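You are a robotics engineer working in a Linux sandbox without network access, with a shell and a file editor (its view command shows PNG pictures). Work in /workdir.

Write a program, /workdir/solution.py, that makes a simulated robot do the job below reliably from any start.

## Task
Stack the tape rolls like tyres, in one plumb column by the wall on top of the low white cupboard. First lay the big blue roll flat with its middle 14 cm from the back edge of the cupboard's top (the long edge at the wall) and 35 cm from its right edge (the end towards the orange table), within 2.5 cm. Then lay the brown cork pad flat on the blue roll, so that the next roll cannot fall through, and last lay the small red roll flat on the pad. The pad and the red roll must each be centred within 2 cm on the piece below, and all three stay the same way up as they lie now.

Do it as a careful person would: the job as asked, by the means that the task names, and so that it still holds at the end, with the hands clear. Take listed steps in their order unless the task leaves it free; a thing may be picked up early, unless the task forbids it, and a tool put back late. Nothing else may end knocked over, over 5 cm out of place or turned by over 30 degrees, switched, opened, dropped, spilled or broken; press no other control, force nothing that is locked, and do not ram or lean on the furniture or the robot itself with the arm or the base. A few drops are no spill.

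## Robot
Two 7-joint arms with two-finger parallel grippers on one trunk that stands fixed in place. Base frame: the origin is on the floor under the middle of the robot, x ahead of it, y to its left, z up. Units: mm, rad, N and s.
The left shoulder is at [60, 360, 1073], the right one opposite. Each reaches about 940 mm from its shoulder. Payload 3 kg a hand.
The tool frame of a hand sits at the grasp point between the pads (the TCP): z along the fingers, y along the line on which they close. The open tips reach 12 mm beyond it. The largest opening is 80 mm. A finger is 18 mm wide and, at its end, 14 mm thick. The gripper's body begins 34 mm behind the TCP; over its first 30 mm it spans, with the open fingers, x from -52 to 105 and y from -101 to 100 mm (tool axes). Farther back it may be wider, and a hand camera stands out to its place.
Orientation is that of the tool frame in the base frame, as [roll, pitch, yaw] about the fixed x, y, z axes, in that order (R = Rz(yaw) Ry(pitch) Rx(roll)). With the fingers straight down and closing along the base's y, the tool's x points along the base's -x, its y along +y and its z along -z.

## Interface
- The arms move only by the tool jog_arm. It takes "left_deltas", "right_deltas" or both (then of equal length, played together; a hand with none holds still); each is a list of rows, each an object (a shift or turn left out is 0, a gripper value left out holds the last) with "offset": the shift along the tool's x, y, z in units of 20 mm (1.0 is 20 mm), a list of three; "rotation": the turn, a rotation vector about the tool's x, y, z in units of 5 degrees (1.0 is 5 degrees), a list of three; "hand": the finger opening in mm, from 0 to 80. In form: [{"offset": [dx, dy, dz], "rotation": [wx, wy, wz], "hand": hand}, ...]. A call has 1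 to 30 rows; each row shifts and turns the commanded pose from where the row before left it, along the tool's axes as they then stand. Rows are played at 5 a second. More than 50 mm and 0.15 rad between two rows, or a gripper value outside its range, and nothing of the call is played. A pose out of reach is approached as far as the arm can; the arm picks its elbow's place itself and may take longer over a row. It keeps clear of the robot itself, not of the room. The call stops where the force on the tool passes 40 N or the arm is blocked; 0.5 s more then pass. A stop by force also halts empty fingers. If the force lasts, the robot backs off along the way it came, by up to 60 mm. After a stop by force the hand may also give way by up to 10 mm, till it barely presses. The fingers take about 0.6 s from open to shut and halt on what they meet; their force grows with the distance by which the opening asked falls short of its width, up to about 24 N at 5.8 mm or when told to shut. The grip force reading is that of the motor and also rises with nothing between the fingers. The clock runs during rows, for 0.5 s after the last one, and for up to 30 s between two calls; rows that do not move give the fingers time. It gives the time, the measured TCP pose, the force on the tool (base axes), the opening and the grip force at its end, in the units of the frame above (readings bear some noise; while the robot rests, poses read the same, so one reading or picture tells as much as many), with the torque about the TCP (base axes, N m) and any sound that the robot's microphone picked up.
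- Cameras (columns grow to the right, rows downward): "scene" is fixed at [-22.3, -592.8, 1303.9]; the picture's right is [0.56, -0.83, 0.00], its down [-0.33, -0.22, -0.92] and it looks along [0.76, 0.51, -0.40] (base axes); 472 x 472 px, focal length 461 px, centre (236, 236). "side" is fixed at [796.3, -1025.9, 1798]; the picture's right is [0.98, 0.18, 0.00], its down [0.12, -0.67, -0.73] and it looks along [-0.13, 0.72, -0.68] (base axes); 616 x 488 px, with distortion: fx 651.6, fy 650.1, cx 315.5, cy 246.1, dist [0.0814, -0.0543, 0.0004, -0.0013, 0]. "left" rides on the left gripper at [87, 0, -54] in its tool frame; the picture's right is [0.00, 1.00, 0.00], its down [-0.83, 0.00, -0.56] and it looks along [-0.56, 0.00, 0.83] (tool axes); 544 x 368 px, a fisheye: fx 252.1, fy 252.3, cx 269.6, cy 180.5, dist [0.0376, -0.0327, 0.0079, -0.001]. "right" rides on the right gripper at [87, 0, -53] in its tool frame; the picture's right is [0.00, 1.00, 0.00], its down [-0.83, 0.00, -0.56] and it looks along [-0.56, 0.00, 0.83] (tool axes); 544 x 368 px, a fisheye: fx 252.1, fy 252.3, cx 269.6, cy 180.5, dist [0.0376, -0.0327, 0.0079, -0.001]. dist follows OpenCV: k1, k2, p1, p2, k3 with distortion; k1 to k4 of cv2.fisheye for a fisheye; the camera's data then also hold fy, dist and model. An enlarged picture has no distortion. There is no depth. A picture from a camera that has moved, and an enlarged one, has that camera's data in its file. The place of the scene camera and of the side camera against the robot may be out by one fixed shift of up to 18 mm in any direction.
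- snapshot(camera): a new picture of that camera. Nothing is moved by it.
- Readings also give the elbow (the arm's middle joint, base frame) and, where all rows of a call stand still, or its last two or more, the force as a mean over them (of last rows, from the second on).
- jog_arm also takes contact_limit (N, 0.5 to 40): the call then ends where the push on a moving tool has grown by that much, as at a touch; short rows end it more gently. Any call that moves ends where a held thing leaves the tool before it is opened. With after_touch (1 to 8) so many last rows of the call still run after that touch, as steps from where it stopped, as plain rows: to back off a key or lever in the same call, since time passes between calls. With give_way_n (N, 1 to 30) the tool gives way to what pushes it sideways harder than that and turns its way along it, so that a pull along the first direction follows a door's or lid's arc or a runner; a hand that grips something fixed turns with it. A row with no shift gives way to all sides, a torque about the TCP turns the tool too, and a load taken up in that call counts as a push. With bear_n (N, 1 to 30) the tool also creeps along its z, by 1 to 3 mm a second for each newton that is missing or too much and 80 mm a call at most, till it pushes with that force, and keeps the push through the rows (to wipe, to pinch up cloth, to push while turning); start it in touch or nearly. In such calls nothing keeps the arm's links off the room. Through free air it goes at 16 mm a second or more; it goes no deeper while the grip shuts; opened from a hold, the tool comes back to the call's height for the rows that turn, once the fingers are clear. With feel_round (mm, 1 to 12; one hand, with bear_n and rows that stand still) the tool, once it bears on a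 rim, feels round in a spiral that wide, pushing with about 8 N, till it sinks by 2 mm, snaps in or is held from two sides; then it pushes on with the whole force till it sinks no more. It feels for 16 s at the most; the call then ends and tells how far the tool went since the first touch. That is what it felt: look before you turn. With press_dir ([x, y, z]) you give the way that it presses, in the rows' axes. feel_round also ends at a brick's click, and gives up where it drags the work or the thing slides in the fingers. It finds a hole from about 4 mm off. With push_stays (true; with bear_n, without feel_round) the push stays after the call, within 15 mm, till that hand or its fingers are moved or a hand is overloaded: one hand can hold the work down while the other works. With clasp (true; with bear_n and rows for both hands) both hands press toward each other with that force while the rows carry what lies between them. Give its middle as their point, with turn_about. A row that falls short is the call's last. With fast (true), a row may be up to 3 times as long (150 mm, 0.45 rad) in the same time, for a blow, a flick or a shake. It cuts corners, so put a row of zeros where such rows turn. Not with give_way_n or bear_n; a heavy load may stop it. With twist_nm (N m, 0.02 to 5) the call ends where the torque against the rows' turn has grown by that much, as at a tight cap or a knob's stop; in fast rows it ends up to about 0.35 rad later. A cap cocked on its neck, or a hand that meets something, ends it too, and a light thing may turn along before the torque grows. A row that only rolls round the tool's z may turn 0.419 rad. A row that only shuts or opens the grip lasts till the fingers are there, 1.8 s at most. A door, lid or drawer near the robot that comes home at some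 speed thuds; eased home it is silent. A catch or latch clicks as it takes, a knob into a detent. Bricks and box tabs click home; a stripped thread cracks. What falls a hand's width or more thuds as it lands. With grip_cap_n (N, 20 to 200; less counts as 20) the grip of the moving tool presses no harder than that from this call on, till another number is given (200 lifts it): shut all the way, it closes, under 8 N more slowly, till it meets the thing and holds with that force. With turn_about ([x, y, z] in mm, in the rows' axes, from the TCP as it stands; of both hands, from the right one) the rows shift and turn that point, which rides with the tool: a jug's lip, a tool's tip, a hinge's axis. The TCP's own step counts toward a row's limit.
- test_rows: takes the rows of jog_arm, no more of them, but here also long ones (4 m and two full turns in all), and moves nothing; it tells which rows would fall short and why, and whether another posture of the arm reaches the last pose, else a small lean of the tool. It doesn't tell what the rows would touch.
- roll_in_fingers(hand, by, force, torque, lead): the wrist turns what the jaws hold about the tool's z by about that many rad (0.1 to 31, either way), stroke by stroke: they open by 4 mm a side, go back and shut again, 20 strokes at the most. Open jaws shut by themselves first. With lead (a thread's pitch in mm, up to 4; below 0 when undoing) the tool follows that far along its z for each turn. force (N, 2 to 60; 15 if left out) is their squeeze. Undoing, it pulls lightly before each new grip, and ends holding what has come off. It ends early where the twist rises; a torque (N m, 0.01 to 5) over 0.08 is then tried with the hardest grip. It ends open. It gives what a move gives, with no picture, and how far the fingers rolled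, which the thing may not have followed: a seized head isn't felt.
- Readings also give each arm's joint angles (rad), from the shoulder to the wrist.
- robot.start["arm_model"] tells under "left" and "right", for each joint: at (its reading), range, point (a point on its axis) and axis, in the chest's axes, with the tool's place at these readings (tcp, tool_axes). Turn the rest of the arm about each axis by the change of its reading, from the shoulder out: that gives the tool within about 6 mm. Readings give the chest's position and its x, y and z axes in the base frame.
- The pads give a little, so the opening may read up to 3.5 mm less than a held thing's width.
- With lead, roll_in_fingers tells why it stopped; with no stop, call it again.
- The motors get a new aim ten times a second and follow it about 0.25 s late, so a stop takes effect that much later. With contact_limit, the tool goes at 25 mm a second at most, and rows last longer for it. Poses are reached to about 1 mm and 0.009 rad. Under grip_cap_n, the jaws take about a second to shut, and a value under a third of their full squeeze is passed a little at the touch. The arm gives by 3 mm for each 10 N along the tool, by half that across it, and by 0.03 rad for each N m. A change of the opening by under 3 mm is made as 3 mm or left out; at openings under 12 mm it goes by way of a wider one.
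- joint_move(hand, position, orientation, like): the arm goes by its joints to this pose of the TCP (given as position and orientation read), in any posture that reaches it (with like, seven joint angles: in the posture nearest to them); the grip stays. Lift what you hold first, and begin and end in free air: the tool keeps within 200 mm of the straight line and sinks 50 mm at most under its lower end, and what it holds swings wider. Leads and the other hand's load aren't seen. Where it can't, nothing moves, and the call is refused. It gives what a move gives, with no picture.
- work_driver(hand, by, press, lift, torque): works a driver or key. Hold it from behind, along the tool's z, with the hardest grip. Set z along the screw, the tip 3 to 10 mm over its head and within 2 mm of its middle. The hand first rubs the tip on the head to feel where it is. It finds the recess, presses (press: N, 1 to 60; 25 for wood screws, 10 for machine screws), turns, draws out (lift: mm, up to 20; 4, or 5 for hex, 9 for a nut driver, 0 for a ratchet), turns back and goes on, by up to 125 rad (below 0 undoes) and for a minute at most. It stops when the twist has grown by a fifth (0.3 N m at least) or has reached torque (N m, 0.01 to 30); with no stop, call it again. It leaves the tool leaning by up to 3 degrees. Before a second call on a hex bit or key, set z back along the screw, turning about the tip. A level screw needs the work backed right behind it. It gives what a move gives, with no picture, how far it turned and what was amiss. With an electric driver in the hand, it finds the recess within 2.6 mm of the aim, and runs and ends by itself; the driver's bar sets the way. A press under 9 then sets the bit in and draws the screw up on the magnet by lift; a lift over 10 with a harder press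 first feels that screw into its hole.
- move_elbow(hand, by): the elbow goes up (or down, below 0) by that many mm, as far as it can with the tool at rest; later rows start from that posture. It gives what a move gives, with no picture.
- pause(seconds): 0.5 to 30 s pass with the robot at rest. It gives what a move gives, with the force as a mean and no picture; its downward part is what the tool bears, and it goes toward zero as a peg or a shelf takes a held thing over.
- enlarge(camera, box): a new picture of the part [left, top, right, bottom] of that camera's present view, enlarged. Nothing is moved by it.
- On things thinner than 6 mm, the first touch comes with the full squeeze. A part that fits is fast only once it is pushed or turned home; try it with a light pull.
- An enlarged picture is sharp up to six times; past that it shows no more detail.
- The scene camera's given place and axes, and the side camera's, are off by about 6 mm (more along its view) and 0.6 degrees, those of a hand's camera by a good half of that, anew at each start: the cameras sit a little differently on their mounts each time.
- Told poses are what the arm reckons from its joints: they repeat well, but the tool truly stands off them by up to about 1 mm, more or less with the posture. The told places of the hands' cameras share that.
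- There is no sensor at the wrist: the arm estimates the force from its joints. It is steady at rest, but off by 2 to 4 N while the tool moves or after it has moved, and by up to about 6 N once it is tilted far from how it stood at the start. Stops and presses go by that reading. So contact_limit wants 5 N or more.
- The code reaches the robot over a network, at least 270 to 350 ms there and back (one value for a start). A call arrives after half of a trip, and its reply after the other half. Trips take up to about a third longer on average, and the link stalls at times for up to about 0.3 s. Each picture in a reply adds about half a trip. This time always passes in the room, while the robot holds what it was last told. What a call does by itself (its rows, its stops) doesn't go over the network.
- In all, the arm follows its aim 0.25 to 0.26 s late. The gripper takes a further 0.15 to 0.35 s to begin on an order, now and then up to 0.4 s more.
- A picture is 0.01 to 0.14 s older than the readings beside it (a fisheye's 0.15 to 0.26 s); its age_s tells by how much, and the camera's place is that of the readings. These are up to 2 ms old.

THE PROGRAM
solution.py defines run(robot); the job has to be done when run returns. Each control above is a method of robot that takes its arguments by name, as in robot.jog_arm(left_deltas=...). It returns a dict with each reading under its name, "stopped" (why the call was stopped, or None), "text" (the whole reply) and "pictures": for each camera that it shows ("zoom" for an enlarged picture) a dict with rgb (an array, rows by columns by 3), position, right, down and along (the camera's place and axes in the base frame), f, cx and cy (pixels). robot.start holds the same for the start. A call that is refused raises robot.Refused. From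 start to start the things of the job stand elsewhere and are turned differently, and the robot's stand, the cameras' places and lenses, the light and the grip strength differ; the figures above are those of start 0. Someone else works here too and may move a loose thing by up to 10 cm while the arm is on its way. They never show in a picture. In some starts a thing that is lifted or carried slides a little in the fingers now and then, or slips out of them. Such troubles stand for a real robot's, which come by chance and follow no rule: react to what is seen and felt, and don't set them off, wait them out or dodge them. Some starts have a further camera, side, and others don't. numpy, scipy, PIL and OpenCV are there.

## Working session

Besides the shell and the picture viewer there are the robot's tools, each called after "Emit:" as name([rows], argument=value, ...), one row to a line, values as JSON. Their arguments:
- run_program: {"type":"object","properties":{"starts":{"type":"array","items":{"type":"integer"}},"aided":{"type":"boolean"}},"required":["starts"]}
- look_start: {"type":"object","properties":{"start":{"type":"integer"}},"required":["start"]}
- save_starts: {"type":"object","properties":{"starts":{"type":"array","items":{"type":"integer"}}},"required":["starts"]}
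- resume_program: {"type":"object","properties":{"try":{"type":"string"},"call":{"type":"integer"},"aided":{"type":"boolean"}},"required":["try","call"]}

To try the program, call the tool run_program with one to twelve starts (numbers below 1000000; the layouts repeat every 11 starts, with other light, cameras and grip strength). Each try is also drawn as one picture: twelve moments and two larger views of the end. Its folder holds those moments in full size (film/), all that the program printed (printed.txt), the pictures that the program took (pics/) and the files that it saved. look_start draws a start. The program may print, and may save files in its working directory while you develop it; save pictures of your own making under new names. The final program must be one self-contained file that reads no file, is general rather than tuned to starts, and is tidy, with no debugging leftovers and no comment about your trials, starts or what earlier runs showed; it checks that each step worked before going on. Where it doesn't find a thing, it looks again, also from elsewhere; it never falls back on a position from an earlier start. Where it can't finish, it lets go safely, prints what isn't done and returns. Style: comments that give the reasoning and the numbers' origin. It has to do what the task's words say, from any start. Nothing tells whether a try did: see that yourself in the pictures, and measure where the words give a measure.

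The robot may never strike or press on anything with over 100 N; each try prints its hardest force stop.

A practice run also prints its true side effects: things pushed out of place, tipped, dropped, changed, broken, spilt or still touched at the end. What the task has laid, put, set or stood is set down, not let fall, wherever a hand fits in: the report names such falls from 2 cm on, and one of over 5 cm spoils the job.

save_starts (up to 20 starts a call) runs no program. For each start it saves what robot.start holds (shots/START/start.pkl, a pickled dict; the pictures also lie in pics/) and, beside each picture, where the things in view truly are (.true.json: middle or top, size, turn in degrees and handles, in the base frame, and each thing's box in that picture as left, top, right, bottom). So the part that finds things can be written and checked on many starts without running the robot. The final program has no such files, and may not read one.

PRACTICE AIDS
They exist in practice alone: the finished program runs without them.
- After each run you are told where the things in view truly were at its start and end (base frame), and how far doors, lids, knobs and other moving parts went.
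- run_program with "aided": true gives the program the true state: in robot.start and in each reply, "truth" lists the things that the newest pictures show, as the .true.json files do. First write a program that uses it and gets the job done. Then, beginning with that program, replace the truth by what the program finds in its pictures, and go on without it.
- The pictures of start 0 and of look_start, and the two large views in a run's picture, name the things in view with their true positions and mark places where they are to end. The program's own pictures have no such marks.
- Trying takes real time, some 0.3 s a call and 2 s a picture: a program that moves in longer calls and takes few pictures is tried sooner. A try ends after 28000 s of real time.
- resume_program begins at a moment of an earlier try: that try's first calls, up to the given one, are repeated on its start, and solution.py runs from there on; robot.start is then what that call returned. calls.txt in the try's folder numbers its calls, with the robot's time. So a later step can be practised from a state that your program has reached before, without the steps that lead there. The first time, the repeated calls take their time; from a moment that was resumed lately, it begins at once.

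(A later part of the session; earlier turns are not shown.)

View /workdir/runs/006_start41/film.png

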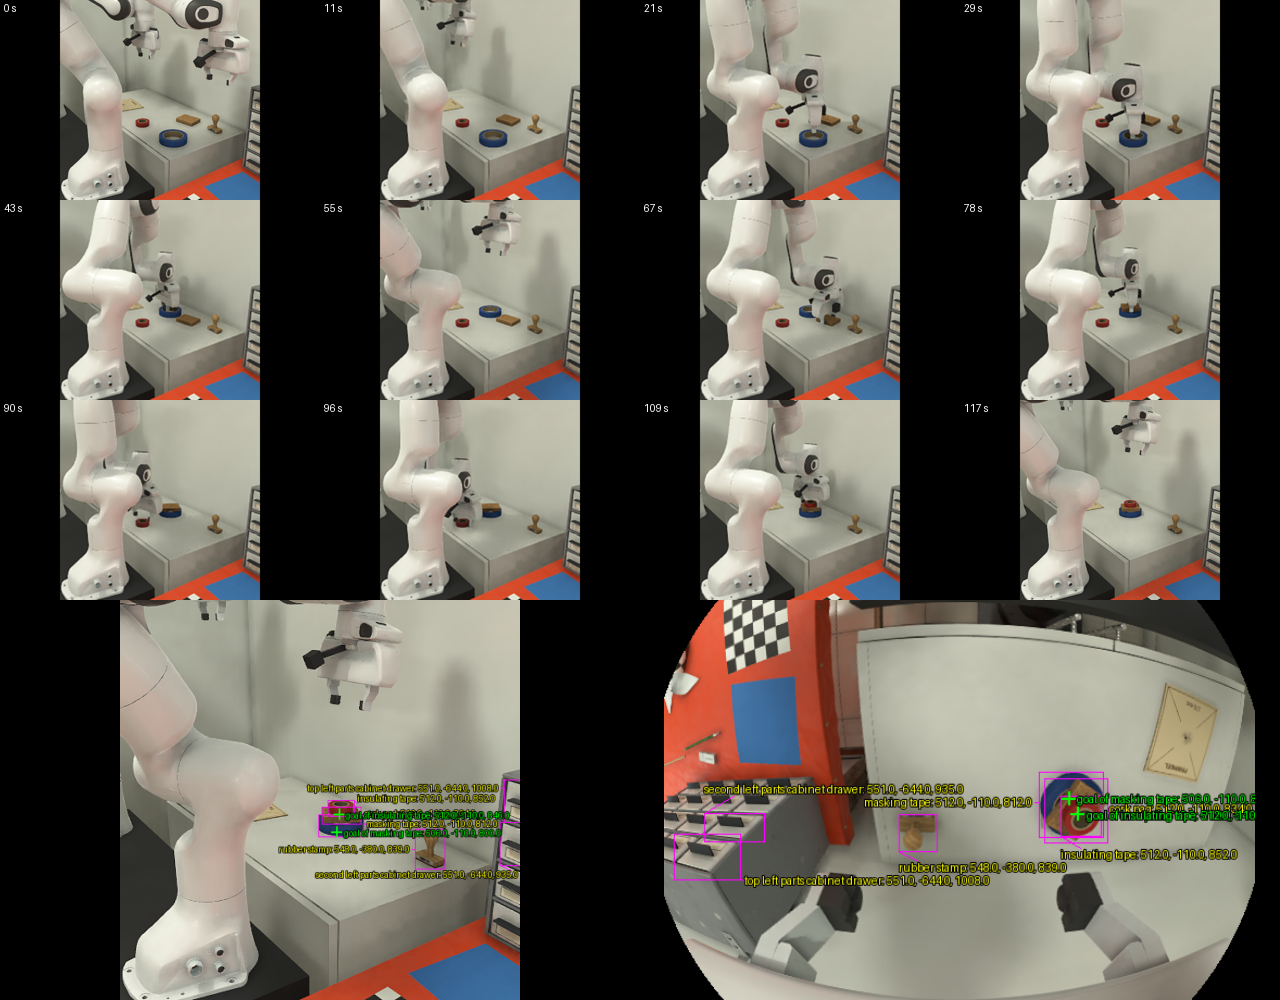

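```bash
cd /workdir && wc -l dev/src.py && sed -n 1,420p dev/src.py
```

```text
951 dev/src.py
"""Stack the blue roll, the cork pad and the red roll in one column on the white cupboard.

The right arm does the work, guided by its hand camera; the left arm is drawn back out of the way.
The program goes round one loop: look at the cupboard's top, work out the next step from where the
pieces lie now, do that step. A piece that slipped or was moved is thus simply found and taken again.

Lengths are in mm, angles in rad; a pose is a 4 x 4 matrix in the base frame.
"""
import itertools

import cv2
import numpy as np
from scipy import ndimage
from scipy.optimize import least_squares
from scipy.spatial.transform import Rotation

# From the task: the column's middle, measured from the back and the right edge of the top.
FROM_BACK, FROM_RIGHT = 140.0, 350.0
# The task allows 25 mm for the blue roll and 20 mm above it; the rest is left for measuring errors.
PLACE_TOLERANCE, CENTRE_TOLERANCE = 14.0, 11.0
MOST_STEPS = 16  # three are needed; the others are for slips and for pieces in the way


class GiveUp(Exception):
    """The job can't be taken further; the text says why."""


# ---------------------------------------------------------------------------------------- geometry

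UP = np.array([0.0, 0.0, 1.0])


def unit(vectors):
    return vectors / np.linalg.norm(vectors, axis=-1, keepdims=True)


def pose(position=(0, 0, 0), turn=(0, 0, 0)):
    """A pose from a position and a rotation vector or matrix."""
    frame = np.eye(4)
    frame[:3, 3] = position
    frame[:3, :3] = turn if np.ndim(turn) == 2 else cv2.Rodrigues(np.array(turn, float))[0]
    return frame


def apply(frame, points):
    return points @ frame[:3, :3].T + frame[:3, 3]


def within(frame, points):
    """The points in the frame's own coordinates."""
    return (points - frame[:3, 3]) @ frame[:3, :3]


def nudged(frame, shift=(0, 0, 0), turn=(0, 0, 0)):
    """The pose shifted, and turned about its own origin, along the base axes."""
    return pose(frame[:3, 3] + shift, pose(turn=turn)[:3, :3] @ frame[:3, :3])


def difference(start, end):
    """The shift and turn that nudge one pose into the other."""
    return end[:3, 3] - start[:3, 3], Rotation.from_matrix(end[:3, :3] @ start[:3, :3].T).as_rotvec()


def near(one, other, distance, angle):
    shift, turn = difference(one, other)
    return np.linalg.norm(shift) < distance and np.linalg.norm(turn) < angle


def line(corners, step):
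    """Poses at most one step, and 0.11 rad, apart along straight legs; without the first corner."""
    poses = []
    for start, end in zip(corners, corners[1:]):
        shift, turn = difference(start, end)
        count = int(np.ceil(max(np.linalg.norm(shift) / step, np.linalg.norm(turn) / 0.11) - 1e-6))
        poses += [nudged(start, shift * k / count, turn * k / count) for k in range(1, count + 1)]
    return poses


def tilt(frame):
    return np.arccos(np.clip(frame[2, 2], -1, 1))


def levelled(frame):
    """The pose after the least turn that makes its z axis plumb."""
    axis = np.cross(frame[:3, 2], UP)
    return nudged(frame, turn=axis * tilt(frame) / max(np.linalg.norm(axis), 1e-9))


def apart(one, other):
    """The distance of two points as seen from above."""
    return np.linalg.norm((one - other)[..., :2], axis=-1)


def circle(radius, z, count=48):
    angles = np.arange(count) * 2 * np.pi / count
    return np.column_stack([radius * np.cos(angles), radius * np.sin(angles), np.full(count, z)])


def lattice(xs, ys, zs):
    return np.array(list(itertools.product(xs, ys, zs)), float)


def plane(frame, xs, ys):
    """A grid of points in the frame's xy plane, indexed [x, y]."""
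    return apply(frame, np.dstack([*np.meshgrid(xs, ys, indexing="ij"), np.zeros((len(xs), len(ys)))]))


# ---------------------------------------------------------------------------------------- the hand

SHOULDER = np.array([60.0, -360.0, 1073.0])  # the right one
FULL_OPENING = 80.0
TIP_ROOM = 5.0  # between the fingertips and what a piece lies on; heights are measured to 2 mm


def hand_pose(position, heading=0.0, lean=0.0):
    """Fingers down and camera towards the robot, then leant about the closing line, then turned."""
    return pose(position, Rotation.from_euler("yz", (np.pi + lean, heading)).as_matrix())


def tip_depth(lean):
    """How far the fingertips (12 mm past the TCP, 18 mm wide) reach below the TCP."""
    return 12 * np.cos(lean) + 9 * abs(np.sin(lean))


def hand_boxes(opening):
    """The hand as boxes (low corner, high corner) in the tool frame, by the robot's description."""
    y = opening / 2
    finger = np.array([[(-9, y, -14), (9, y + 14, 12)], [(-12, y, -34), (12, y + 30, -14)]])
    body, camera = [(-52, -101, -110), (45, 101, -34)], [(45, -30, -110), (105, 30, -34)]
    wrist = [(-62, -62, -300), (62, 62, -110)]
    return np.array([*finger, *np.sort(finger * (1, -1, 1), axis=1), body, camera, wrist], float)


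def hand_corners(tool, opening=FULL_OPENING):
    return apply(tool, np.vstack([lattice(*box.T) for box in hand_boxes(opening)]))


def hand_clearance(tool, opening, points):
    boxes, points = hand_boxes(opening)[:, :, None], within(tool, points)
    outside = np.maximum(np.maximum(boxes[:, 0] - points, points - boxes[:, 1]), 0)
    return np.linalg.norm(outside, axis=2).min(initial=np.inf)


def strain(tool):
    """A cost for poses near the limits of the arm; infinite for those surely beyond them.

    At the height of a cupboard the wrist, 210 mm behind the TCP, can be 285 to 800 mm from the
    shoulder, and the last joint is mid-range when the camera side points at the shoulder."""
    out = (apply(tool, -210 * UP) - SHOULDER)[:2]
    radius = np.linalg.norm(out)
    twist = np.arccos(np.clip(unit(-tool[:2, 0]) @ out / radius, -1, 1))
    if not 270 < radius < 830 or twist > 2.0:
        return np.inf
    return max(315 - radius, radius - 770, 0) / 15 + twist ** 2 / 2


# -------------------------------------------------------------------------------------- the pieces


class Piece:
    """One of the three things to stack. Its frame sits in its middle, with z up.

    hues, saturation: its colour against a white top, in degrees and 0 to 1;
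    edge_bias: by how many pixels that colour ends short of the true outline;
    core: for a roll, the radius at which the coloured tape starts on its cardboard core;
    opening: of the fingers as they go round it; width: what the fingers read when they hold it."""

    def __init__(self, name, size, hues, saturation, edge_bias, opening, width, core=0.0):
        self.name, self.hues, self.saturation, self.edge_bias = name, hues, saturation, edge_bias
        self.opening, self.width, self.core = opening, width, core
        self.half = x, y, z = np.array(size) / 2
        self.height = 2 * z
        # corners span the convex outline; skin covers the surface closely enough to stop a finger.
        if core:
            self.radius = x
            self.corners = np.vstack([circle(x, z), circle(x, -z)])
            self.skin = np.vstack([self.corners, circle(x, 0), circle(core - 3, z), circle((x + core) / 2, z)])
        else:
            self.radius = np.hypot(x, y)
            self.corners = np.vstack([lattice((a - x, x - a), (b - y, y - b), (c - z, z - c))
                                      for a, b, c in 1.5 * (1 - np.eye(3))])  # the edges are bevelled
            self.skin = lattice(np.linspace(-x, x, 12), np.linspace(-y, y, 10), (-z, z))

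    def clearance(self, where, points):
        points = np.abs(within(where, points))
        if self.core:
            points[:, 0], points[:, 1] = np.hypot(points[:, 0], points[:, 1]), 0
        return np.linalg.norm(np.maximum(points - self.half, 0), axis=1).min(initial=np.inf)

    def foot(self, where):
        return apply(where, self.corners)[:, 2].min()

    def crown(self, where):
        return apply(where, self.corners)[:, 2].max()

    def grips(self):
        """(cost, hand pose in the piece's frame) for the ways to take it; plumb, deep and central is best."""
        headings = np.arange(24) * np.pi / 12
        if not self.core:  # across its short side, which alone fits the hand
            spots = [(abs(x) / 8, x, 0, heading) for x in (0, -10, 10, -20, 20) for heading in (0, np.pi)]
        elif 2 * self.radius < FULL_OPENING:  # round the outside
            spots = [(0, 0, 0, heading) for heading in headings]
        else:  # by its wall, one finger in the hole
            wall = (self.radius + self.core - 3) / 2
            spots = [(0, -r * np.sin(heading), r * np.cos(heading), heading)
                     for heading in headings for r in (wall, -wall)]
        for (cost, x, y, heading), lean, rise in itertools.product(spots, (0, -0.2, 0.2, -0.4, 0.4), (0, 4)):
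            z = TIP_ROOM + rise + tip_depth(lean) - self.half[2]
            yield cost + 6 * abs(lean) + rise, hand_pose((x, y, z), heading, lean)


# Sizes, colours and widths are measured on the things themselves.
BLUE = Piece("blue roll", (112, 112, 25), (200, 250), 0.27, 0.6, opening=44, width=17.5, core=41.4)
PAD = Piece("cork pad", (90, 70, 18), (17, 42), 0.34, 1.4, opening=80, width=69.5)
RED = Piece("red roll", (62, 62, 19), (-30, 14), 0.27, 0.5, opening=80, width=61.0, core=20.1)
PIECES = (BLUE, PAD, RED)  # from the bottom of the column up


# ---------------------------------------------------------------------------------------- pictures


def told_place(picture):
    return pose(picture["position"], np.column_stack([picture["right"], picture["down"], picture["along"]]))


class Camera:
    """The fisheye on the hand. Its mount is its pose in the tool frame."""

    # The middles of the black pads of the open fingers, as the camera sees them, in the tool frame.
    MARKS = np.array([(-1.6, -45.65, 4.1), (-1.6, 45.65, 4.1)])

    def __init__(self, picture, tool):
        self.told_mount = self.mount = np.linalg.inv(tool) @ told_place(picture)
        self.focal = np.array([picture["f"], picture["fy"]])
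        self.centre = np.array([picture["cx"], picture["cy"]])
        self.terms = np.append(picture["dist"][::-1], 1.0)
        rows, columns = picture["rgb"].shape[:2]
        spots = (np.dstack(np.meshgrid(np.arange(columns), np.arange(rows))) - self.centre) / self.focal
        radius = np.linalg.norm(spots, axis=2) + 1e-9
        table = np.linspace(0, 1.4, 1400)
        angle = np.interp(radius, self.bend(table), table)
        self.rays = np.dstack([spots * (np.sin(angle) / radius)[..., None], np.cos(angle)])

    def bend(self, angle):
        return angle * np.polyval(self.terms, angle ** 2)

    def pixels(self, place, points):
        points = within(place, points)
        radius = np.hypot(points[..., 0], points[..., 1]) + 1e-9
        angle = np.minimum(np.arctan2(radius, points[..., 2]), 1.4)
        return points[..., :2] * (self.bend(angle) / radius)[..., None] * self.focal + self.centre

    def calibrate(self, pictures):
        """Correct the mount by where the open fingers show; False if they don't stand out.

        The told mount is off by some 3 mm and 0.004 rad an axis, and the pad leaves only 5 mm a side.
        The fingers stay put while the room moves, so the lightest of all pictures sets them off best."""
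        greys = [cv2.GaussianBlur(picture["rgb"].max(2).astype(np.float32), (0, 0), 1) for picture in pictures]
        lightest = np.max([grey / np.median(grey[100:330, 150:400]) for grey in greys], axis=0)
        marks, areas = [], []
        for x, y in self.pixels(self.told_mount, self.MARKS).astype(int) - 50:
            window = lightest[y:y + 100, x:x + 100]
            dark = ndimage.binary_opening(window < np.percentile(window, (6, 60)).mean(), np.ones((7, 7)))
            count, _, stats, middles = cv2.connectedComponentsWithStats(dark.astype(np.uint8))
            if count < 2:
                return False
            largest = 1 + np.argmax(stats[1:, cv2.CC_STAT_AREA])
            marks.append(middles[largest] + (x, y))
            areas.append(stats[largest, cv2.CC_STAT_AREA])
        if min(areas) < 1000 or max(areas) > 1.08 * min(areas):  # clean pads are alike, near 1550 pixels
            return False

        def mount(change):
            return nudged(self.told_mount, 3.0 * change[:3], 0.004 * change[3:])

        def misses(change):  # the marks are good to half a pixel
            return np.append((self.pixels(mount(change), self.MARKS) - marks) / 0.5, change)

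        self.mount = mount(least_squares(misses, np.zeros(6)).x)
        return True


class View:
    """One picture: each pixel's ray, whether it shows the room (clear), and the pieces' colour masks."""

    def __init__(self, camera, picture, opening):
        tool = told_place(picture) @ np.linalg.inv(camera.told_mount)
        self.camera, self.tool, self.place = camera, tool, tool @ camera.mount
        self.eye = self.place[:3, 3]
        self.rays = camera.rays @ self.place[:3, :3].T

        # The image circle ends 1.07 rad off the axis; the hand's body fills the rays that run flatter
        # than 1 in 3 across the tool.
        in_tool = camera.rays @ camera.mount[:3, :3].T
        hidden = np.uint8((camera.rays[..., 2] < np.cos(1.07)) | (in_tool[..., 0] < -3 * in_tool[..., 2]))
        hidden[[0, -1]] = hidden[:, [0, -1]] = 1
        for finger in hand_boxes(opening)[:4].reshape(2, 4, 3):
            corners = np.vstack([lattice(*finger[:2].T), lattice(*finger[2:].T)])
            cv2.fillConvexPoly(hidden, cv2.convexHull(np.int32(self.pixels(apply(tool, corners)))), 1)
        self.clear = cv2.dilate(hidden, np.ones((9, 9), np.uint8)) == 0

        # The top and the walls are white, so the pale part of the picture tells the colour cast.
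        rgb = cv2.GaussianBlur(picture["rgb"].astype(np.float32), (0, 0), 0.7)
        room = rgb[self.clear]
        pale = room[(room.min(1) > 0.7 * room.max(1)) & (room.max(1) >= np.percentile(room.max(1), 40))]
        white = np.median(pale, axis=0) if len(pale) > 500 else room.mean()
        hue, self.saturation, self.value = cv2.split(cv2.cvtColor(rgb / white, cv2.COLOR_RGB2HSV))
        hue = (hue + 60) % 360 - 60
        self.masks, square = {}, np.ones((3, 3))
        for piece in PIECES:
            mask = (hue > piece.hues[0]) & (hue < piece.hues[1]) & (self.saturation > piece.saturation)
            mask &= self.value > 0.08  # black has no hue to speak of
            self.masks[piece] = ndimage.binary_opening(ndimage.binary_closing(mask, square), square)

    def pixels(self, points):
        return self.camera.pixels(self.place, points)

    def sample(self, image, points):
        """The image's values at a grid of points in the room; NaN where they aren't in sight."""
        spots = self.pixels(points).astype(np.float32)
        image = np.where(self.clear, image, np.nan).astype(np.float32)
        return cv2.remap(image, spots[..., 0], spots[..., 1], cv2.INTER_LINEAR, borderValue=np.nan)

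    def outside(self, corners, rays):
        """By how many pixels each ray passes outside the outline of a convex body."""
        towards = unit(corners - self.eye)
        axis = unit(towards.mean(0))
        across = unit(np.cross(axis, self.place[:3, 1]))
        flat = towards @ np.column_stack([across, np.cross(axis, across)]) / (towards @ axis)[:, None]
        ring = towards[cv2.convexHull(flat.astype(np.float32), returnPoints=False)[:, 0]]
        return (rays @ unit(np.cross(np.roll(ring, -1, axis=0), ring)).T).max(-1) * self.camera.focal[0]

    def off_colour(self, piece, where, rays):
        """The same for the coloured part of a piece, which leaves out a roll's core and hole."""
        off = self.outside(apply(where, piece.corners), rays)
        if piece.core:
            off = np.maximum(off, -self.outside(apply(where, circle(piece.core, piece.half[2])), rays))
        return off

    def around(self, piece, where, margin):
        towards = where[:3, 3] - self.eye
        sine = min((piece.radius + margin) / np.linalg.norm(towards), 0.95)
        return self.clear & (self.rays @ unit(towards) > np.sqrt(1 - sine ** 2))

    def hide(self, piece, where):
        """Blank out a piece that is found, so that its outline isn't taken for that of one below."""
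        region = self.around(piece, where, 15)
        self.clear[region] = self.outside(apply(where, piece.corners), self.rays[region]) > 3.5

    def edge_rays(self, piece, where):
        mask = self.masks[piece]
        rays = self.rays[mask & ~ndimage.binary_erosion(mask) & self.around(piece, where, 25)]
        return rays[::len(rays) // 250 + 1]

    def agreement(self, piece, where):
        """How many pixels (of every fourth) speak for the piece being there, and how many against."""
        region = self.around(piece, where, 15)
        region[::2] = region[:, ::2] = False
        seen = self.masks[piece][region]
        bare = ~np.any([mask[region] for mask in self.masks.values()], axis=0)
        off = self.off_colour(piece, where, self.rays[region])
        return np.sum(seen & (off < 1)), np.sum(seen & (off >= 1) | bare & (off < -1 - piece.edge_bias))

    def guesses(self, piece, levels):
        """A rough pose for each patch of the piece's colour that is about its size, were it lying at
        one of these heights. Without heights, the patch's apparent size gives its distance."""
        mask = self.masks[piece] & self.clear
        labels, count = ndimage.label(ndimage.binary_dilation(mask, iterations=2))
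        for label in range(1, count + 1):
            rays = self.rays[mask & (labels == label)]
            if len(rays) < 60 or rays[:, 2].max() > -0.2:
                continue
            rays = rays[::len(rays) // 400 + 1]
            distance = piece.radius / np.sin(np.arccos((rays @ rays.T).min()) / 2)
            for z in [level + piece.half[2] for level in levels] or [self.eye[2] + rays[:, 2].mean() * distance]:
                spots = self.eye + rays * ((z - self.eye[2]) / rays[:, 2:])
                middle, (length, width), degrees = cv2.minAreaRect(spots[:, :2].astype(np.float32))
                if 1.0 < max(length, width) / piece.half[0] < 3.6:
                    heading = 0 if piece.core else np.radians(degrees + 90 * (width > length))
                    yield pose((*middle, z), heading * UP)


def fit(piece, views, guess, lean=False, height_spread=30.0):
    """The pose near the guess at which the piece's outline best meets the edges of its colour.

    Gauss-Newton steps; edge points count less the farther off they lie, on a scale that shrinks from
    12 mm to a pixel. The spreads say how far the pose may stray from the guess."""
    edges = [(view, view.edge_rays(piece, guess)) for view in views]

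    def misses(change):
        where = nudged(guess, change[:3], change[3:])
        return np.concatenate([view.off_colour(piece, where, rays) for view, rays in edges]) + piece.edge_bias

    tilt_spread, turn_spread = 0.5 if lean else 1e-4, 1e-4 if piece.core else 1.0
    prior = np.diag(1 / np.square([50, 50, height_spread, tilt_spread, tilt_spread, turn_spread]))
    pixels_per_mm = max(view.camera.focal[0] / np.linalg.norm(view.eye - guess[:3, 3]) for view in views)
    change = np.zeros(6)
    for scale in [*np.geomspace(12 * pixels_per_mm, 1, 9), 1, 1]:
        miss = misses(change)
        slope = np.column_stack([(misses(change + step) - miss) / step.sum()
                                 for step in np.diag(np.repeat((0.3, 0.006), 3))])
        weighted = slope.T / (scale ** 2 + miss ** 2) / 4
        step = np.linalg.solve(weighted @ slope + prior, weighted @ miss + prior @ change)
        change -= step / max(1, np.linalg.norm(step[:3]) / 20, np.linalg.norm(step[3:]) / 0.3)
    return nudged(guess, change[:3], change[3:])


def match(piece, views, where):
    """0 to 1; the right pose gives over 0.9, the wooden stamp and the blue paper under 0.7."""
    hits, misses = np.sum([view.agreement(piece, where) for view in views], axis=0)
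    return hits / (hits + misses + 5)


GOOD_MATCH = 0.8


def locate(piece, views, levels=(), hints=()):
    """The piece's pose, or None. It may lie at one of the levels, or near one of the hinted poses."""
    best, best_match = None, 0.0
    for guess in itertools.chain(hints, *(view.guesses(piece, levels) for view in views)):
```

```bash
cd /workdir && sed -n 420,900p dev/src.py; cat dev/tail.py; cat dev/build.sh
```

```text
    for guess in itertools.chain(hints, *(view.guesses(piece, levels) for view in views)):
        flat = fit(piece, views, levelled(guess))
        leaning = fit(piece, views, guess if tilt(guess) > 0.05 else flat, lean=True)
        # A tilt is believed from what the distance lets one tell: 0.06 rad close up, 0.16 from afar.
        unsure = 0.02 + min(np.linalg.norm(view.eye - flat[:3, 3]) for view in views) / 3000
        for where in [flat, leaning] if tilt(leaning) > unsure else [flat]:
            if (score := match(piece, views, where)) >= best_match:
                best, best_match = where, score
        if best_match > 0.93:
            break
    return best if best_match > GOOD_MATCH else None


# ------------------------------------------------------------------------------ the cupboard's top

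STEP = 2.0  # between the lines that are tried as edges


def line_profile(views, frame, span, blur, order, share):
    """For the lines x = 0, STEP, ... of the frame: the derivative of log brightness across the line
    that at least this share of the span of y shows. Things on the top are too short to count."""
    points = plane(frame, np.arange(0, 800, STEP), np.arange(*span, 2 * STEP))
    profiles = np.full((len(views), len(points)), np.nan)
    for view, profile in zip(views, profiles):
        image = cv2.blur(view.sample(np.log(view.value + 0.02), points), (5, 1))
        image = ndimage.gaussian_filter1d(image, blur / STEP, axis=0, order=order) * (blur / STEP) ** order
        image, counts = np.sort(image, axis=1), np.isfinite(image).sum(1)  # NaN sorts last
        rows = np.flatnonzero(counts > 0.4 * image.shape[1])
        low, high = (image[rows, (counts[rows] * part).astype(int)] for part in (1 - share, share))
        profile[rows] = np.maximum(low, 0) + np.minimum(high, 0)
    return np.ma.median(np.ma.masked_invalid(profiles), axis=0).filled(0)


def free_edge(views, frame, span):
    """How far along x the top ends in a sharp step, or NaN.

    True edges give 0.04 and more, shadows under 0.015, and a seam just inside an edge less than half
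    of what the edge does."""
    strength = np.abs(line_profile(views, frame, span, 2.5, 1, 0.72))
    if strength.max() < 0.022:
        return np.nan
    first = np.argmax(strength >= 0.022)
    first += np.argmax(strength[first:first + 15] > strength[first:first + 15].max() / 2)
    return STEP * (first + np.argmax(strength[first:first + 4]))


def wall_line(views, frame, span):
    """How dark the darkest line is, and how far along x. White meets white at the wall, with no step,
    but the corner lies in shade: it gives 0.014 and more, the bare top 0.002."""
    darkness = line_profile(views, frame, span, 6.0, 2, 0.5)
    return darkness.max(), STEP * np.argmax(darkness)


class Top:
    """The cupboard's top. Its frame sits at the back right corner, x into the wall, y to the left."""

    def __init__(self, frame, depth, length):
        self.frame, self.depth, self.length, self.level = frame, depth, length, frame[2, 3]

    @classmethod
    def find(cls, views, inside):
        """The top whose surface holds the point inside, or None."""
        frame = pose(inside)
        for turns in np.radians(np.arange(-20, 21, 2)), np.radians(np.arange(-1.5, 1.6, 0.5)):
            frame = max((nudged(frame, turn=turn * UP) for turn in turns),
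                        key=lambda tried: wall_line(views, tried, (-250, 250))[0])
        back = wall_line(views, frame, (-250, 250))[1]
        left = free_edge(views, nudged(frame, turn=np.pi / 2 * UP), (20 - back, 330 - back))
        right = free_edge(views, nudged(frame, turn=-np.pi / 2 * UP), (back - 330, back - 20))
        if not left + right > FROM_RIGHT + BLUE.radius:
            return None
        front = free_edge(views, nudged(frame, turn=np.pi * UP), (max(-left, -250), min(right, 250)))
        darkness, back = wall_line(views, frame, (20 - right, left - 20))
        back -= 2  # the shade is deepest in the gap just behind the edge
        if darkness < 0.008 or not FROM_BACK + BLUE.radius < back + front < left + right:
            return None
        return cls(frame @ pose((back, -right, 0)), back + front, left + right)

    def point(self, from_back, from_right, above=0.0):
        return apply(self.frame, np.array([-from_back, from_right, above]))

    def inset(self, points):
        """How far inside the outline the points lie."""
        x, y, _ = within(self.frame, points).T
        return np.min([-x, self.depth + x, y, self.length - y], axis=0)

    def wall_gap(self, tool):
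        """Between the hand and the wall, less 6 mm for the error in the back edge."""
        return -within(self.frame, hand_corners(tool))[:, 0].max() - 6

    def off_wall(self, tool):
        """The pose, drawn back if the hand would come too near the wall, as it may while it turns."""
        return nudged(tool, self.frame[:3, 0] * min(self.wall_gap(tool) - 3, 0))

    def bystanders(self, views):
        """Points that fill the other things on the top; the pieces must be hidden in the views.

        What all views show as coloured or dark at the top's level is a thing's foot. If single views
        show more beside it, the thing stands up, and it is as high as all views still agree on it."""
        cells = plane(self.frame, np.arange(8 - self.depth, -8, 4), np.arange(8, self.length - 8, 4))
        images = [np.where(view.value < 0.3, 1, view.saturation) for view in views]

        def votes(height):
            """Where all views show a thing, and where they disagree; pale plywood has a saturation of 0.2."""
            samples = np.array([view.sample(image, cells + height * UP) for view, image in zip(views, images)])
            thing, bare = np.sum(samples > 0.15, axis=0), np.any(samples < 0.1, axis=0)
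            return (thing > 1) & ~bare, (thing > 0) & bare

        heights, square = np.arange(0, 150, 10), np.ones((3, 3))
        solid, disputed = zip(*map(votes, heights))
        spill = ndimage.binary_opening(disputed[0], square)
        labels, count = ndimage.label(ndimage.binary_opening(solid[0], square))
        points = [np.empty((0, 3))]
        for label in range(1, count + 1):
            foot, zs = labels == label, [4]
            grown = ndimage.binary_dilation(foot, square, iterations=3)  # a tall thing gets 12 mm to spare
            if np.sum(grown & spill) > 0.05 * foot.sum():
                height = max(h for h, layer in zip(heights, solid) if layer[foot].any())
                foot, zs = grown, np.arange(height + 10, 0, -12)
            points += [cells[::2, ::2][foot[::2, ::2]] + z * UP for z in zs]
        return np.vstack(points)


# ----------------------------------------------------------------------------------------- the arm


class Arm:
    """The right arm. Rows are relative to the commanded pose, so that pose is kept here as aim."""

    def __init__(self, robot):
        self.robot, self.reading = robot, robot.start
        self.aim = self.measured()

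    def measured(self):
        turn = Rotation.from_euler("xyz", self.reading["right_orientation"]).as_matrix()
        return pose(self.reading["right_position"], turn)

    @property
    def opening(self):
        return self.reading["right_grip_width"]

    def rows(self, poses):
        steps = [np.linalg.inv(start) @ end for start, end in zip([self.aim, *poses], poses)]
        return [{"offset": (step[:3, 3] / 20).tolist(),
                 "rotation": (Rotation.from_matrix(step[:3, :3]).as_rotvec(degrees=True) / 5).tolist()}
                for step in steps]

    def can_reach(self, poses):
        return "every row is in reach" in self.robot.test_rows(right_deltas=self.rows(poses))["text"]

    def follow(self, poses, **options):
        """Go through the poses, one a row; False if the arm was stopped or fell short."""
        for first in range(0, len(poses), 30):
            part = poses[first:first + 30]
            self.reading = self.robot.jog_arm(right_deltas=self.rows(part), **options)
            there = not self.reading["stopped"] and near(self.measured(), part[-1], 4, 0.03)
            self.aim = part[-1] if there else self.measured()
            if not there:
                return False
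        return True

    def move(self, target, step, **options):
        return self.follow(line([self.aim, target], step), **options)

    def feel(self, target):
        """Creep to the target at 7.5 mm/s; True if the hand touched something on the way.

        Contacts are stiff and a stop acts 0.25 s late, so only this pace keeps a touch light.
        The force reading wanders by up to 4 N, hence the limit of 6."""
        self.move(target, 1.5, contact_limit=6)
        return bool(self.reading["stopped"])

    def set_fingers(self, opening):
        self.reading = self.robot.jog_arm(right_deltas=[{"hand": float(opening)}, {}])

    def holds(self, piece):
        return abs(self.opening - piece.width) < 5

    def upright(self, hand, target):
        """Take either hand to a pose in free air, with the elbow straight above the line to it.
        Left to itself the elbow creeps outwards, towards the room and the joints' limits."""
        side = 1 if hand == "right" else -1
        x, y, _ = target[:3, 3] - SHOULDER * (1, side, 1)
        bearing = float(side * np.arctan2(y, x))
        self.reading = self.robot.joint_move(
            hand=hand, position=target[:3, 3].tolist(), like=[bearing, 0, 0, 2.0, 0, 1.2, bearing],
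            orientation=Rotation.from_matrix(target[:3, :3]).as_euler("xyz").tolist())
        if hand == "right":
            self.aim = self.measured() if self.reading["stopped"] else target

    def picture(self):
        return self.robot.snapshot(camera="right")["pictures"]["right"]


# ----------------------------------------------------------------------------------------- the job

# The left hand waits high up before its own shoulder, where the right one never has to go.
LEFT_REST = hand_pose((380, 290, 1300))
# Until the cupboard is found the hand stays near the robot, above shoulder height, looking ahead.
LOOK_LEAN = 0.15
FIRST_LOOKS = ((370, -330, 1220), (370, -80, 1220), (470, -200, 1260), (370, -520, 1250), (370, 20, 1250))
TRAVEL_HEIGHT = 150.0  # of the empty hand's TCP above the top: over the column and the stamp
LOOK_GAP = 15.0  # fingertips above a piece for the last look before taking it
CARRY_HEIGHT = 20.0  # low, so that a piece that slips lands flat and stays there
CARRY_ROOM = 11.0  # between what is carried and anything it passes
LEAST_ROOM = 3.0  # between the hand and other things when it takes or sets down a piece


class Job:
    def __init__(self, robot):
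        self.arm = Arm(robot)
        self.camera = Camera(robot.start["pictures"]["right"], self.arm.aim)
        self.top = self.held = None
        self.places = {}  # the pose of each piece when it was last seen
        self.bystanders = np.empty((0, 3))

    def do(self):
        self.arm.upright("left", LEFT_REST)
        self.find_top()
        for _ in range(MOST_STEPS):
            if not self.undone():
                return
            self.transfer(*self.next_step())
            self.survey()
        if self.undone():
            raise GiveUp("too many tries went wrong")

    # Looking

    def view(self):
        return View(self.camera, self.arm.picture(), self.arm.opening)

    def levels(self, piece):
        """The heights at which the piece may lie: on the top, or on the pieces before it."""
        return list(self.top.level + np.cumsum([0] + [below.height for below in PIECES[:PIECES.index(piece)]]))

    def find_top(self):
        """Find the top's height from the blue roll on it, then its edges; then again from nearer."""
        self.arm.set_fingers(FULL_OPENING)
        pictures, calibrated = [], False
        for position in FIRST_LOOKS:
            self.arm.move(hand_pose(position, lean=LOOK_LEAN), 40)
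            pictures.append(self.arm.picture())
            if len(pictures) < 2:
                continue
            calibrated = calibrated or self.camera.calibrate(pictures)
            views = [View(self.camera, picture, FULL_OPENING) for picture in pictures]
            if not calibrated and position != FIRST_LOOKS[-1] or (blue := locate(BLUE, views)) is None:
                continue
            level = BLUE.foot(blue)
            found = [blue] + [locate(piece, views, [level]) for piece in (PAD, RED)]
            middle = np.mean([where[:2, 3] for where in found if where is not None], axis=0)
            if top := Top.find(views, (*middle, level)):
                self.top = top
                break
        else:
            raise GiveUp("the blue roll or the edges of the cupboard's top are not to be seen")
        views += self.survey()
        level = np.median([piece.foot(where) for piece, where in self.places.items()])
        self.top = Top.find(views, (*middle, level)) or self.top

    def viewpoints(self):
        """Two poses that show the whole top from well apart, then others for what those miss."""
        usual = sorted((FROM_RIGHT + 80, FROM_RIGHT - 200),
                       key=lambda from_right: apart(self.top.point(270, from_right), self.arm.aim[:3, 3]))
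        spots = [(270, from_right, 350) for from_right in usual]
        spots += [(240, FROM_RIGHT - 60, 260), (280, 60, 300), (290, FROM_RIGHT + 150, 300), (200, FROM_RIGHT, 220)]
        return [hand_pose(self.top.point(*spot), lean=LOOK_LEAN) for spot in spots]

    def survey(self):
        """Find all that is on the top afresh, from further places if need be; gives the views."""
        pictures = []
        for viewpoint in self.viewpoints():
            if self.travel(viewpoint) and abs(self.arm.reading["right_joint angles"][2]) > 0.35:
                self.arm.upright("right", viewpoint)
            if self.arm.opening < FULL_OPENING - 3:
                self.arm.set_fingers(FULL_OPENING)
            pictures.append(self.arm.picture())
            if len(pictures) < 2:
                continue
            views = [View(self.camera, picture, FULL_OPENING) for picture in pictures[-2:]]
            missing = [piece.name for piece in reversed(PIECES) if not self.sight(piece, views)]
            if not missing:
                self.bystanders = self.top.bystanders(views)
                return views
        raise GiveUp(f"the {' and the '.join(missing)} can't be found on the cupboard")

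    def sight(self, piece, views):
        """Note where the views show the piece, and hide it in them; False if they don't show it."""
        hints = [self.places[piece]] if piece in self.places else []
        if piece is BLUE and PAD in self.places:  # under the pad it shows only as separate arcs
            hints.append(pose((*self.places[PAD][:2, 3], self.top.level + BLUE.half[2])))
        where = locate(piece, views, self.levels(piece), hints)
        if where is None or self.top.inset(where[:3, 3]) < -10:
            return False
        self.places[piece] = where
        for view in views:
            view.hide(piece, where)
        return True

    # Deciding

    def target(self, piece):
        """Where the piece's middle belongs, given where the one below it lies now."""
        if piece is BLUE:
            return self.top.point(FROM_BACK, FROM_RIGHT, BLUE.half[2])
        below = PIECES[PIECES.index(piece) - 1]
        return np.append(self.places[below][:2, 3], self.levels(piece)[-1] + piece.half[2])

    def in_place(self, piece):
        where, target = self.places[piece], self.target(piece)
        tolerance = PLACE_TOLERANCE if piece is BLUE else CENTRE_TOLERANCE
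        return apart(where[:3, 3], target) < tolerance and abs(where[2, 3] - target[2]) < 8 and tilt(where) < 0.25

    def undone(self):
        """The pieces from the lowest one that is out of place up."""
        return list(itertools.dropwhile(lambda piece: piece in self.places and self.in_place(piece), PIECES))

    def obstacles(self, *without):
        skins = [apply(where, piece.skin) for piece, where in self.places.items() if piece not in without]
        return np.vstack([self.bystanders, *skins])

    def lies_on(self, upper, lower):
        """Whether lifting the lower piece would take the upper one along."""
        above, below = self.places[upper], self.places[lower]
        lifted = nudged(below, 6 * UP)
        return above[2, 3] > below[2, 3] + 4 and lower.clearance(lifted, apply(above, upper.skin)) < 1

    def next_step(self):
        """The piece to move now and where to: the next of the column, unless another is in its way."""
        piece, *later = self.undone()
        target = self.target(piece)
        blockers = [other for other in later
                    if apart(apply(self.places[other], other.skin), target).min() < piece.radius + 6]
        mover = blockers[-1] if blockers else piece
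        while rider := next((other for other in PIECES if self.lies_on(other, mover)), None):
            mover = rider
        return mover, target if mover is piece else self.parking(mover)

    def parking(self, piece):
        """The nearest spot on the top with room for a hand all round, away from the column's place."""
        spots = plane(self.top.frame, np.arange(-self.top.depth, -FROM_BACK, 20), np.arange(0, self.top.length, 20))
        spots = spots.reshape(-1, 3) + piece.half[2] * UP
        others = np.vstack([self.obstacles(piece), self.target(BLUE) + BLUE.skin])
        for room in 45, 25:
            for spot in spots[np.argsort(apart(spots, self.places[piece][:3, 3]))]:
                if (self.top.inset(spot) > piece.radius and 330 < apart(spot, SHOULDER) < 760
                        and apart(others, spot).min() > piece.radius + room):
                    return spot
        raise GiveUp(f"there is no free spot for the {piece.name}")

    def awkwardness(self, tool, opening, obstacles, floor):
        """A cost for a hand pose: its strain and its want of room; infinite if it can't be had.
        What stands beside the cupboard isn't mapped, so the hand stays within 100 mm of its ends."""
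        if (cost := strain(tool)) == np.inf:
            return cost
        corners = hand_corners(tool, opening)
        along = within(self.top.frame, corners)[:, 1]
        room = min(hand_clearance(tool, opening, obstacles), self.top.wall_gap(tool))
        if room < LEAST_ROOM or corners[:, 2].min() < floor + LEAST_ROOM or \
                along.min() < -100 or along.max() > self.top.length + 100:
            return np.inf
        return cost + 30 / min(room, 30)

    def plan(self, piece, destination):
        """The hand's pose for taking the piece and the piece's pose at the destination, or None."""
        where = self.places[piece]
        others = self.obstacles(piece)
        floor = min(self.top.level, piece.foot(where))
        takes = []
        for cost, grip in piece.grips():
            # A small cost for turning keeps the choice steady from one look to the next.
            cost += np.linalg.norm(difference(self.arm.aim, where @ grip)[1]) / 2
            takes.append((cost + self.awkwardness(where @ grip, piece.opening, others, floor), grip))
        takes = sorted((take for take in takes if take[0] < np.inf), key=lambda take: take[0])

        floor = destination[2] - piece.half[2]
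        if floor > self.top.level + 5:
            others = others[others[:, 2] > floor + 5]
        plans = []
        for cost, grip in takes[:60]:
            ends = [(abs(turn), pose(destination, nudged(levelled(where), turn=turn * UP)[:3, :3]))
                    for turn in np.arange(-4, 5) * 0.4]
            more, end = min(((turn + self.awkwardness(end @ grip, piece.opening, others, floor), end)
                             for turn, end in ends), key=lambda option: option[0])
            plans.append((cost + more, where @ grip, end @ grip, end))
        for cost, take, put, end in sorted(plans, key=lambda option: option[0])[:15]:
            if cost < np.inf and self.arm.can_reach([nudged(take, 80 * UP), take, nudged(put, 30 * UP), put]):
                return take, end
        return None

    def route(self, piece, grip, start, end):
        """Hand poses that carry the piece from start to just above end: as low as things allow, and
        rather round a thing than over it. Straight and bent ways are tried, and the cheapest taken."""
        others = self.obstacles(piece)
        shift, turn = difference(start, end)
        sideways = np.cross(UP, shift) / max(apart(shift, 0), 1.0)
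        best, least = None, np.inf
        for bend, part in [(0, 0.5), *itertools.product((-45, 45, -90, 90, -135, 135), (0.3, 0.6))]:
            stations = [start, *line([start, nudged(start, part * shift + bend * sideways, part * turn), end], 15)]
            tools, cost = [], 0.0
            for where in stations:
                tool = self.top.off_wall(where @ grip)
                where = tool @ np.linalg.inv(grip)
                close = others[apart(others, tool[:3, 3]) < 160]
                lowest = lift = self.top.level + CARRY_HEIGHT - piece.foot(where)
                while min(piece.clearance(nudged(where, lift * UP), close),
                          hand_clearance(nudged(tool, lift * UP), piece.width, close)) < CARRY_ROOM:
                    lift += 4
                tools.append(nudged(tool, lift * UP))
                cost += 1 + (lift - lowest) / 6 + min(strain(tool), 50) / 5 + 20 * (self.top.inset(where[:3, 3]) < 30)
                if cost > least:
                    break
            else:
                best, least = np.array(tools), cost
        # The arm lags and cuts corners, so it rises two stations early and sinks two late.
        heights = ndimage.maximum_filter1d(best[:, 2, 3], 5)
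        heights[0] = max(heights[0], (start @ grip)[2, 3] + CARRY_ROOM)
        best[:, 2, 3] = heights
        return list(best)

    # Moving

    def travel(self, target):
        """Take the empty hand to a pose: straight if that is a small correction, else up and over."""
        if near(self.arm.aim, target, 15, 0.2):
            return self.arm.move(target, 15)
        height = self.top.level + TRAVEL_HEIGHT
        up, over = (nudged(tool, max(height - tool[2, 3], 0) * UP) for tool in (self.arm.aim, target))
        across = [self.top.off_wall(tool) for tool in line([up, over], 35)]
        return self.arm.follow(line([self.arm.aim, up], 25) + across + line([over, target], 25))

    def transfer(self, piece, destination):
        """Move the piece there. Where a step goes wrong this ends with an empty hand, and the next
        survey tells how things stand."""
        origin = self.places[piece]
        if (end := self.take(piece, destination)) is None:
            return
        if self.carry(piece, end) and not self.centre(piece, end):
            self.carry(piece, levelled(origin))
        self.let_go()

    def take(self, piece, destination):
        """Grip the piece; gives the pose in which to set it down, or None if it isn't gripped well."""
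        looked = False
        for _ in range(6):
            where = self.places[piece]
            if tilt(where) > 0.9:
                raise GiveUp(f"the {piece.name} stands on edge, and which side was up can't be told")
            if (plan := self.plan(piece, destination)) is None:
                raise GiveUp(f"the hand can't get round the {piece.name}")
            grasp, end = plan
            # The fingers go down square to the piece, from where their tips just clear it.
            tips = within(where, hand_corners(grasp, piece.opening))[:, 2].min()
            above = nudged(grasp, where[:3, 2] * (piece.half[2] - tips + LOOK_GAP))
            if looked and near(self.arm.aim, above, 6, 0.1):
                break
            # The piece may be moved while the hand is on its way, so only a look from here counts.
            if not self.travel(above) or not (looked := self.sight(piece, [self.view()])):
                return None
        else:
            return None

        if piece.opening < FULL_OPENING:
            self.arm.set_fingers(piece.opening)
        self.arm.follow([above, nudged(above, where[:3, 2] * (5 - LOOK_GAP))])
        self.arm.feel(grasp)
        if near(self.arm.aim, grasp, 4, 0.05):
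            self.arm.set_fingers(0)
            if self.arm.holds(piece) and self.see_held(piece, self.view()) and near(self.places[piece], where, 12, 0.4):
                return end
            self.held = None
            self.arm.set_fingers(piece.opening)
        self.arm.move(above, 8)
        return None

    def see_held(self, piece, view):
        """Measure how the piece sits in the fingers: held is (piece, the hand's pose in its frame)."""
        guess = self.places[piece] if self.held is None else self.arm.aim @ np.linalg.inv(self.held[1])
        where = fit(piece, [view], guess, lean=True)
        if match(piece, [view], where) < GOOD_MATCH:


# ===== development logging (not part of the final program) =====
import pickle as _pk, time as _tm, traceback as _tb
np.set_printoptions(precision=1, suppress=True, linewidth=200)
_LOG = []; _TXT = []
def _say(*a): _TXT.append(' '.join(str(x) for x in a))
class _Rec:
    def __init__(s, r): s._r = r; s.start = r.start; s.Refused = r.Refused; _LOG.append(('start', r.start))
    def __getattr__(s, n):
        f = getattr(s._r, n)
        def g(**k):
            r = f(**k); _LOG.append((n, r))
            if n == 'test_rows':
                if 'every row is in reach' not in r['text']: _say('      test_rows:', r['text'][:200].replace('\n', ' '))
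            elif 'right_position' in r:
                extra = [l for l in r['text'].split('\n') if not l.startswith(('clock', 'left_', 'right_', 'chest'))]
                _say('     ', len(_LOG) - 1, n, len(k.get('right_deltas', [])), 't', r['clock'], r['right_position'], 'F', r['right_ft_force'], 'w', r['right_grip_width'], 'q3', r['right_joint angles'][2], 'STOP ' + r['stopped'] if r['stopped'] else '', ' '.join(extra)[:160])
            else: _say('     ', len(_LOG) - 1, n)
            return r
        return g
def _p(w): return None if w is None else f'{w[:3, 3]} h{np.degrees(np.arctan2(w[1, 0], w[0, 0])):.0f} t{np.degrees(tilt(w)):.0f}'
def _h(w): return f'{w[:3, 3]} h{np.degrees(np.arctan2(-w[1, 0], -w[0, 0])):.0f} lean{np.degrees(np.pi - tilt(w)):.0f}'
def _wrap(cls, name, fmt):
    f = getattr(cls, name)
    def g(s, *a, **k):
        t = _tm.process_time(); r = f(s, *a, **k); _say(f'  {name} [{_tm.process_time() - t:.1f}s]', fmt(s, a, r)); return r
    setattr(cls, name, g)
_wrap(Job, 'sight', lambda s, a, r: f'{a[0].name} {r} {_p(s.places.get(a[0]))}')
_wrap(Job, 'see_held', lambda s, a, r: f'{a[0].name} {r} {_p(s.places.get(a[0]))} grip {s.held and s.held[1][:3, 3]}')
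_wrap(Job, 'plan', lambda s, a, r: r and f'{_h(r[0])} -> {_p(r[1])}')
_wrap(Job, 'route', lambda s, a, r: [tuple(int(v) for v in t[:3, 3]) for t in r[::3]])
_wrap(Job, 'next_step', lambda s, a, r: f'===== {r[0].name} -> {r[1]}')
_wrap(Job, 'centre', lambda s, a, r: r)
_wrap(Job, 'find_top', lambda s, a, r: f'{_p(s.top.frame)} {s.top.depth} {s.top.length} goal {s.target(BLUE)}')
def _bys(s, a, r):
    t = r[r[:, 2] > s.level + 6]
    return f'{len(r)} pts; tall {t.min(0) if len(t) else None} {t.max(0) if len(t) else None}'
_wrap(Top, 'bystanders', _bys)
_locate = locate
def locate(piece, views, *a):
    r = _locate(piece, views, *a)
    if r is None or match(piece, views, r) < 0.93: _say('    locate', piece.name, r is not None and round(match(piece, views, r), 2))
    return r
_run = run
def run(robot):
    try: _run(_Rec(robot))
    except Exception: _say(_tb.format_exc()); print(_tb.format_exc()[-600:])
    finally:
        _pk.dump(_LOG, open('log.pkl', 'wb')); open('trace.txt', 'w').write('\n'.join(_TXT) + '\n')
        print('steps:', [l.split('=====')[1].split(' ->')[0].split()[0] for l in _TXT if '=====' in l])
#!/bin/sh
cd /workdir; cat dev/src.py dev/tail.py $@ > solution.py
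```

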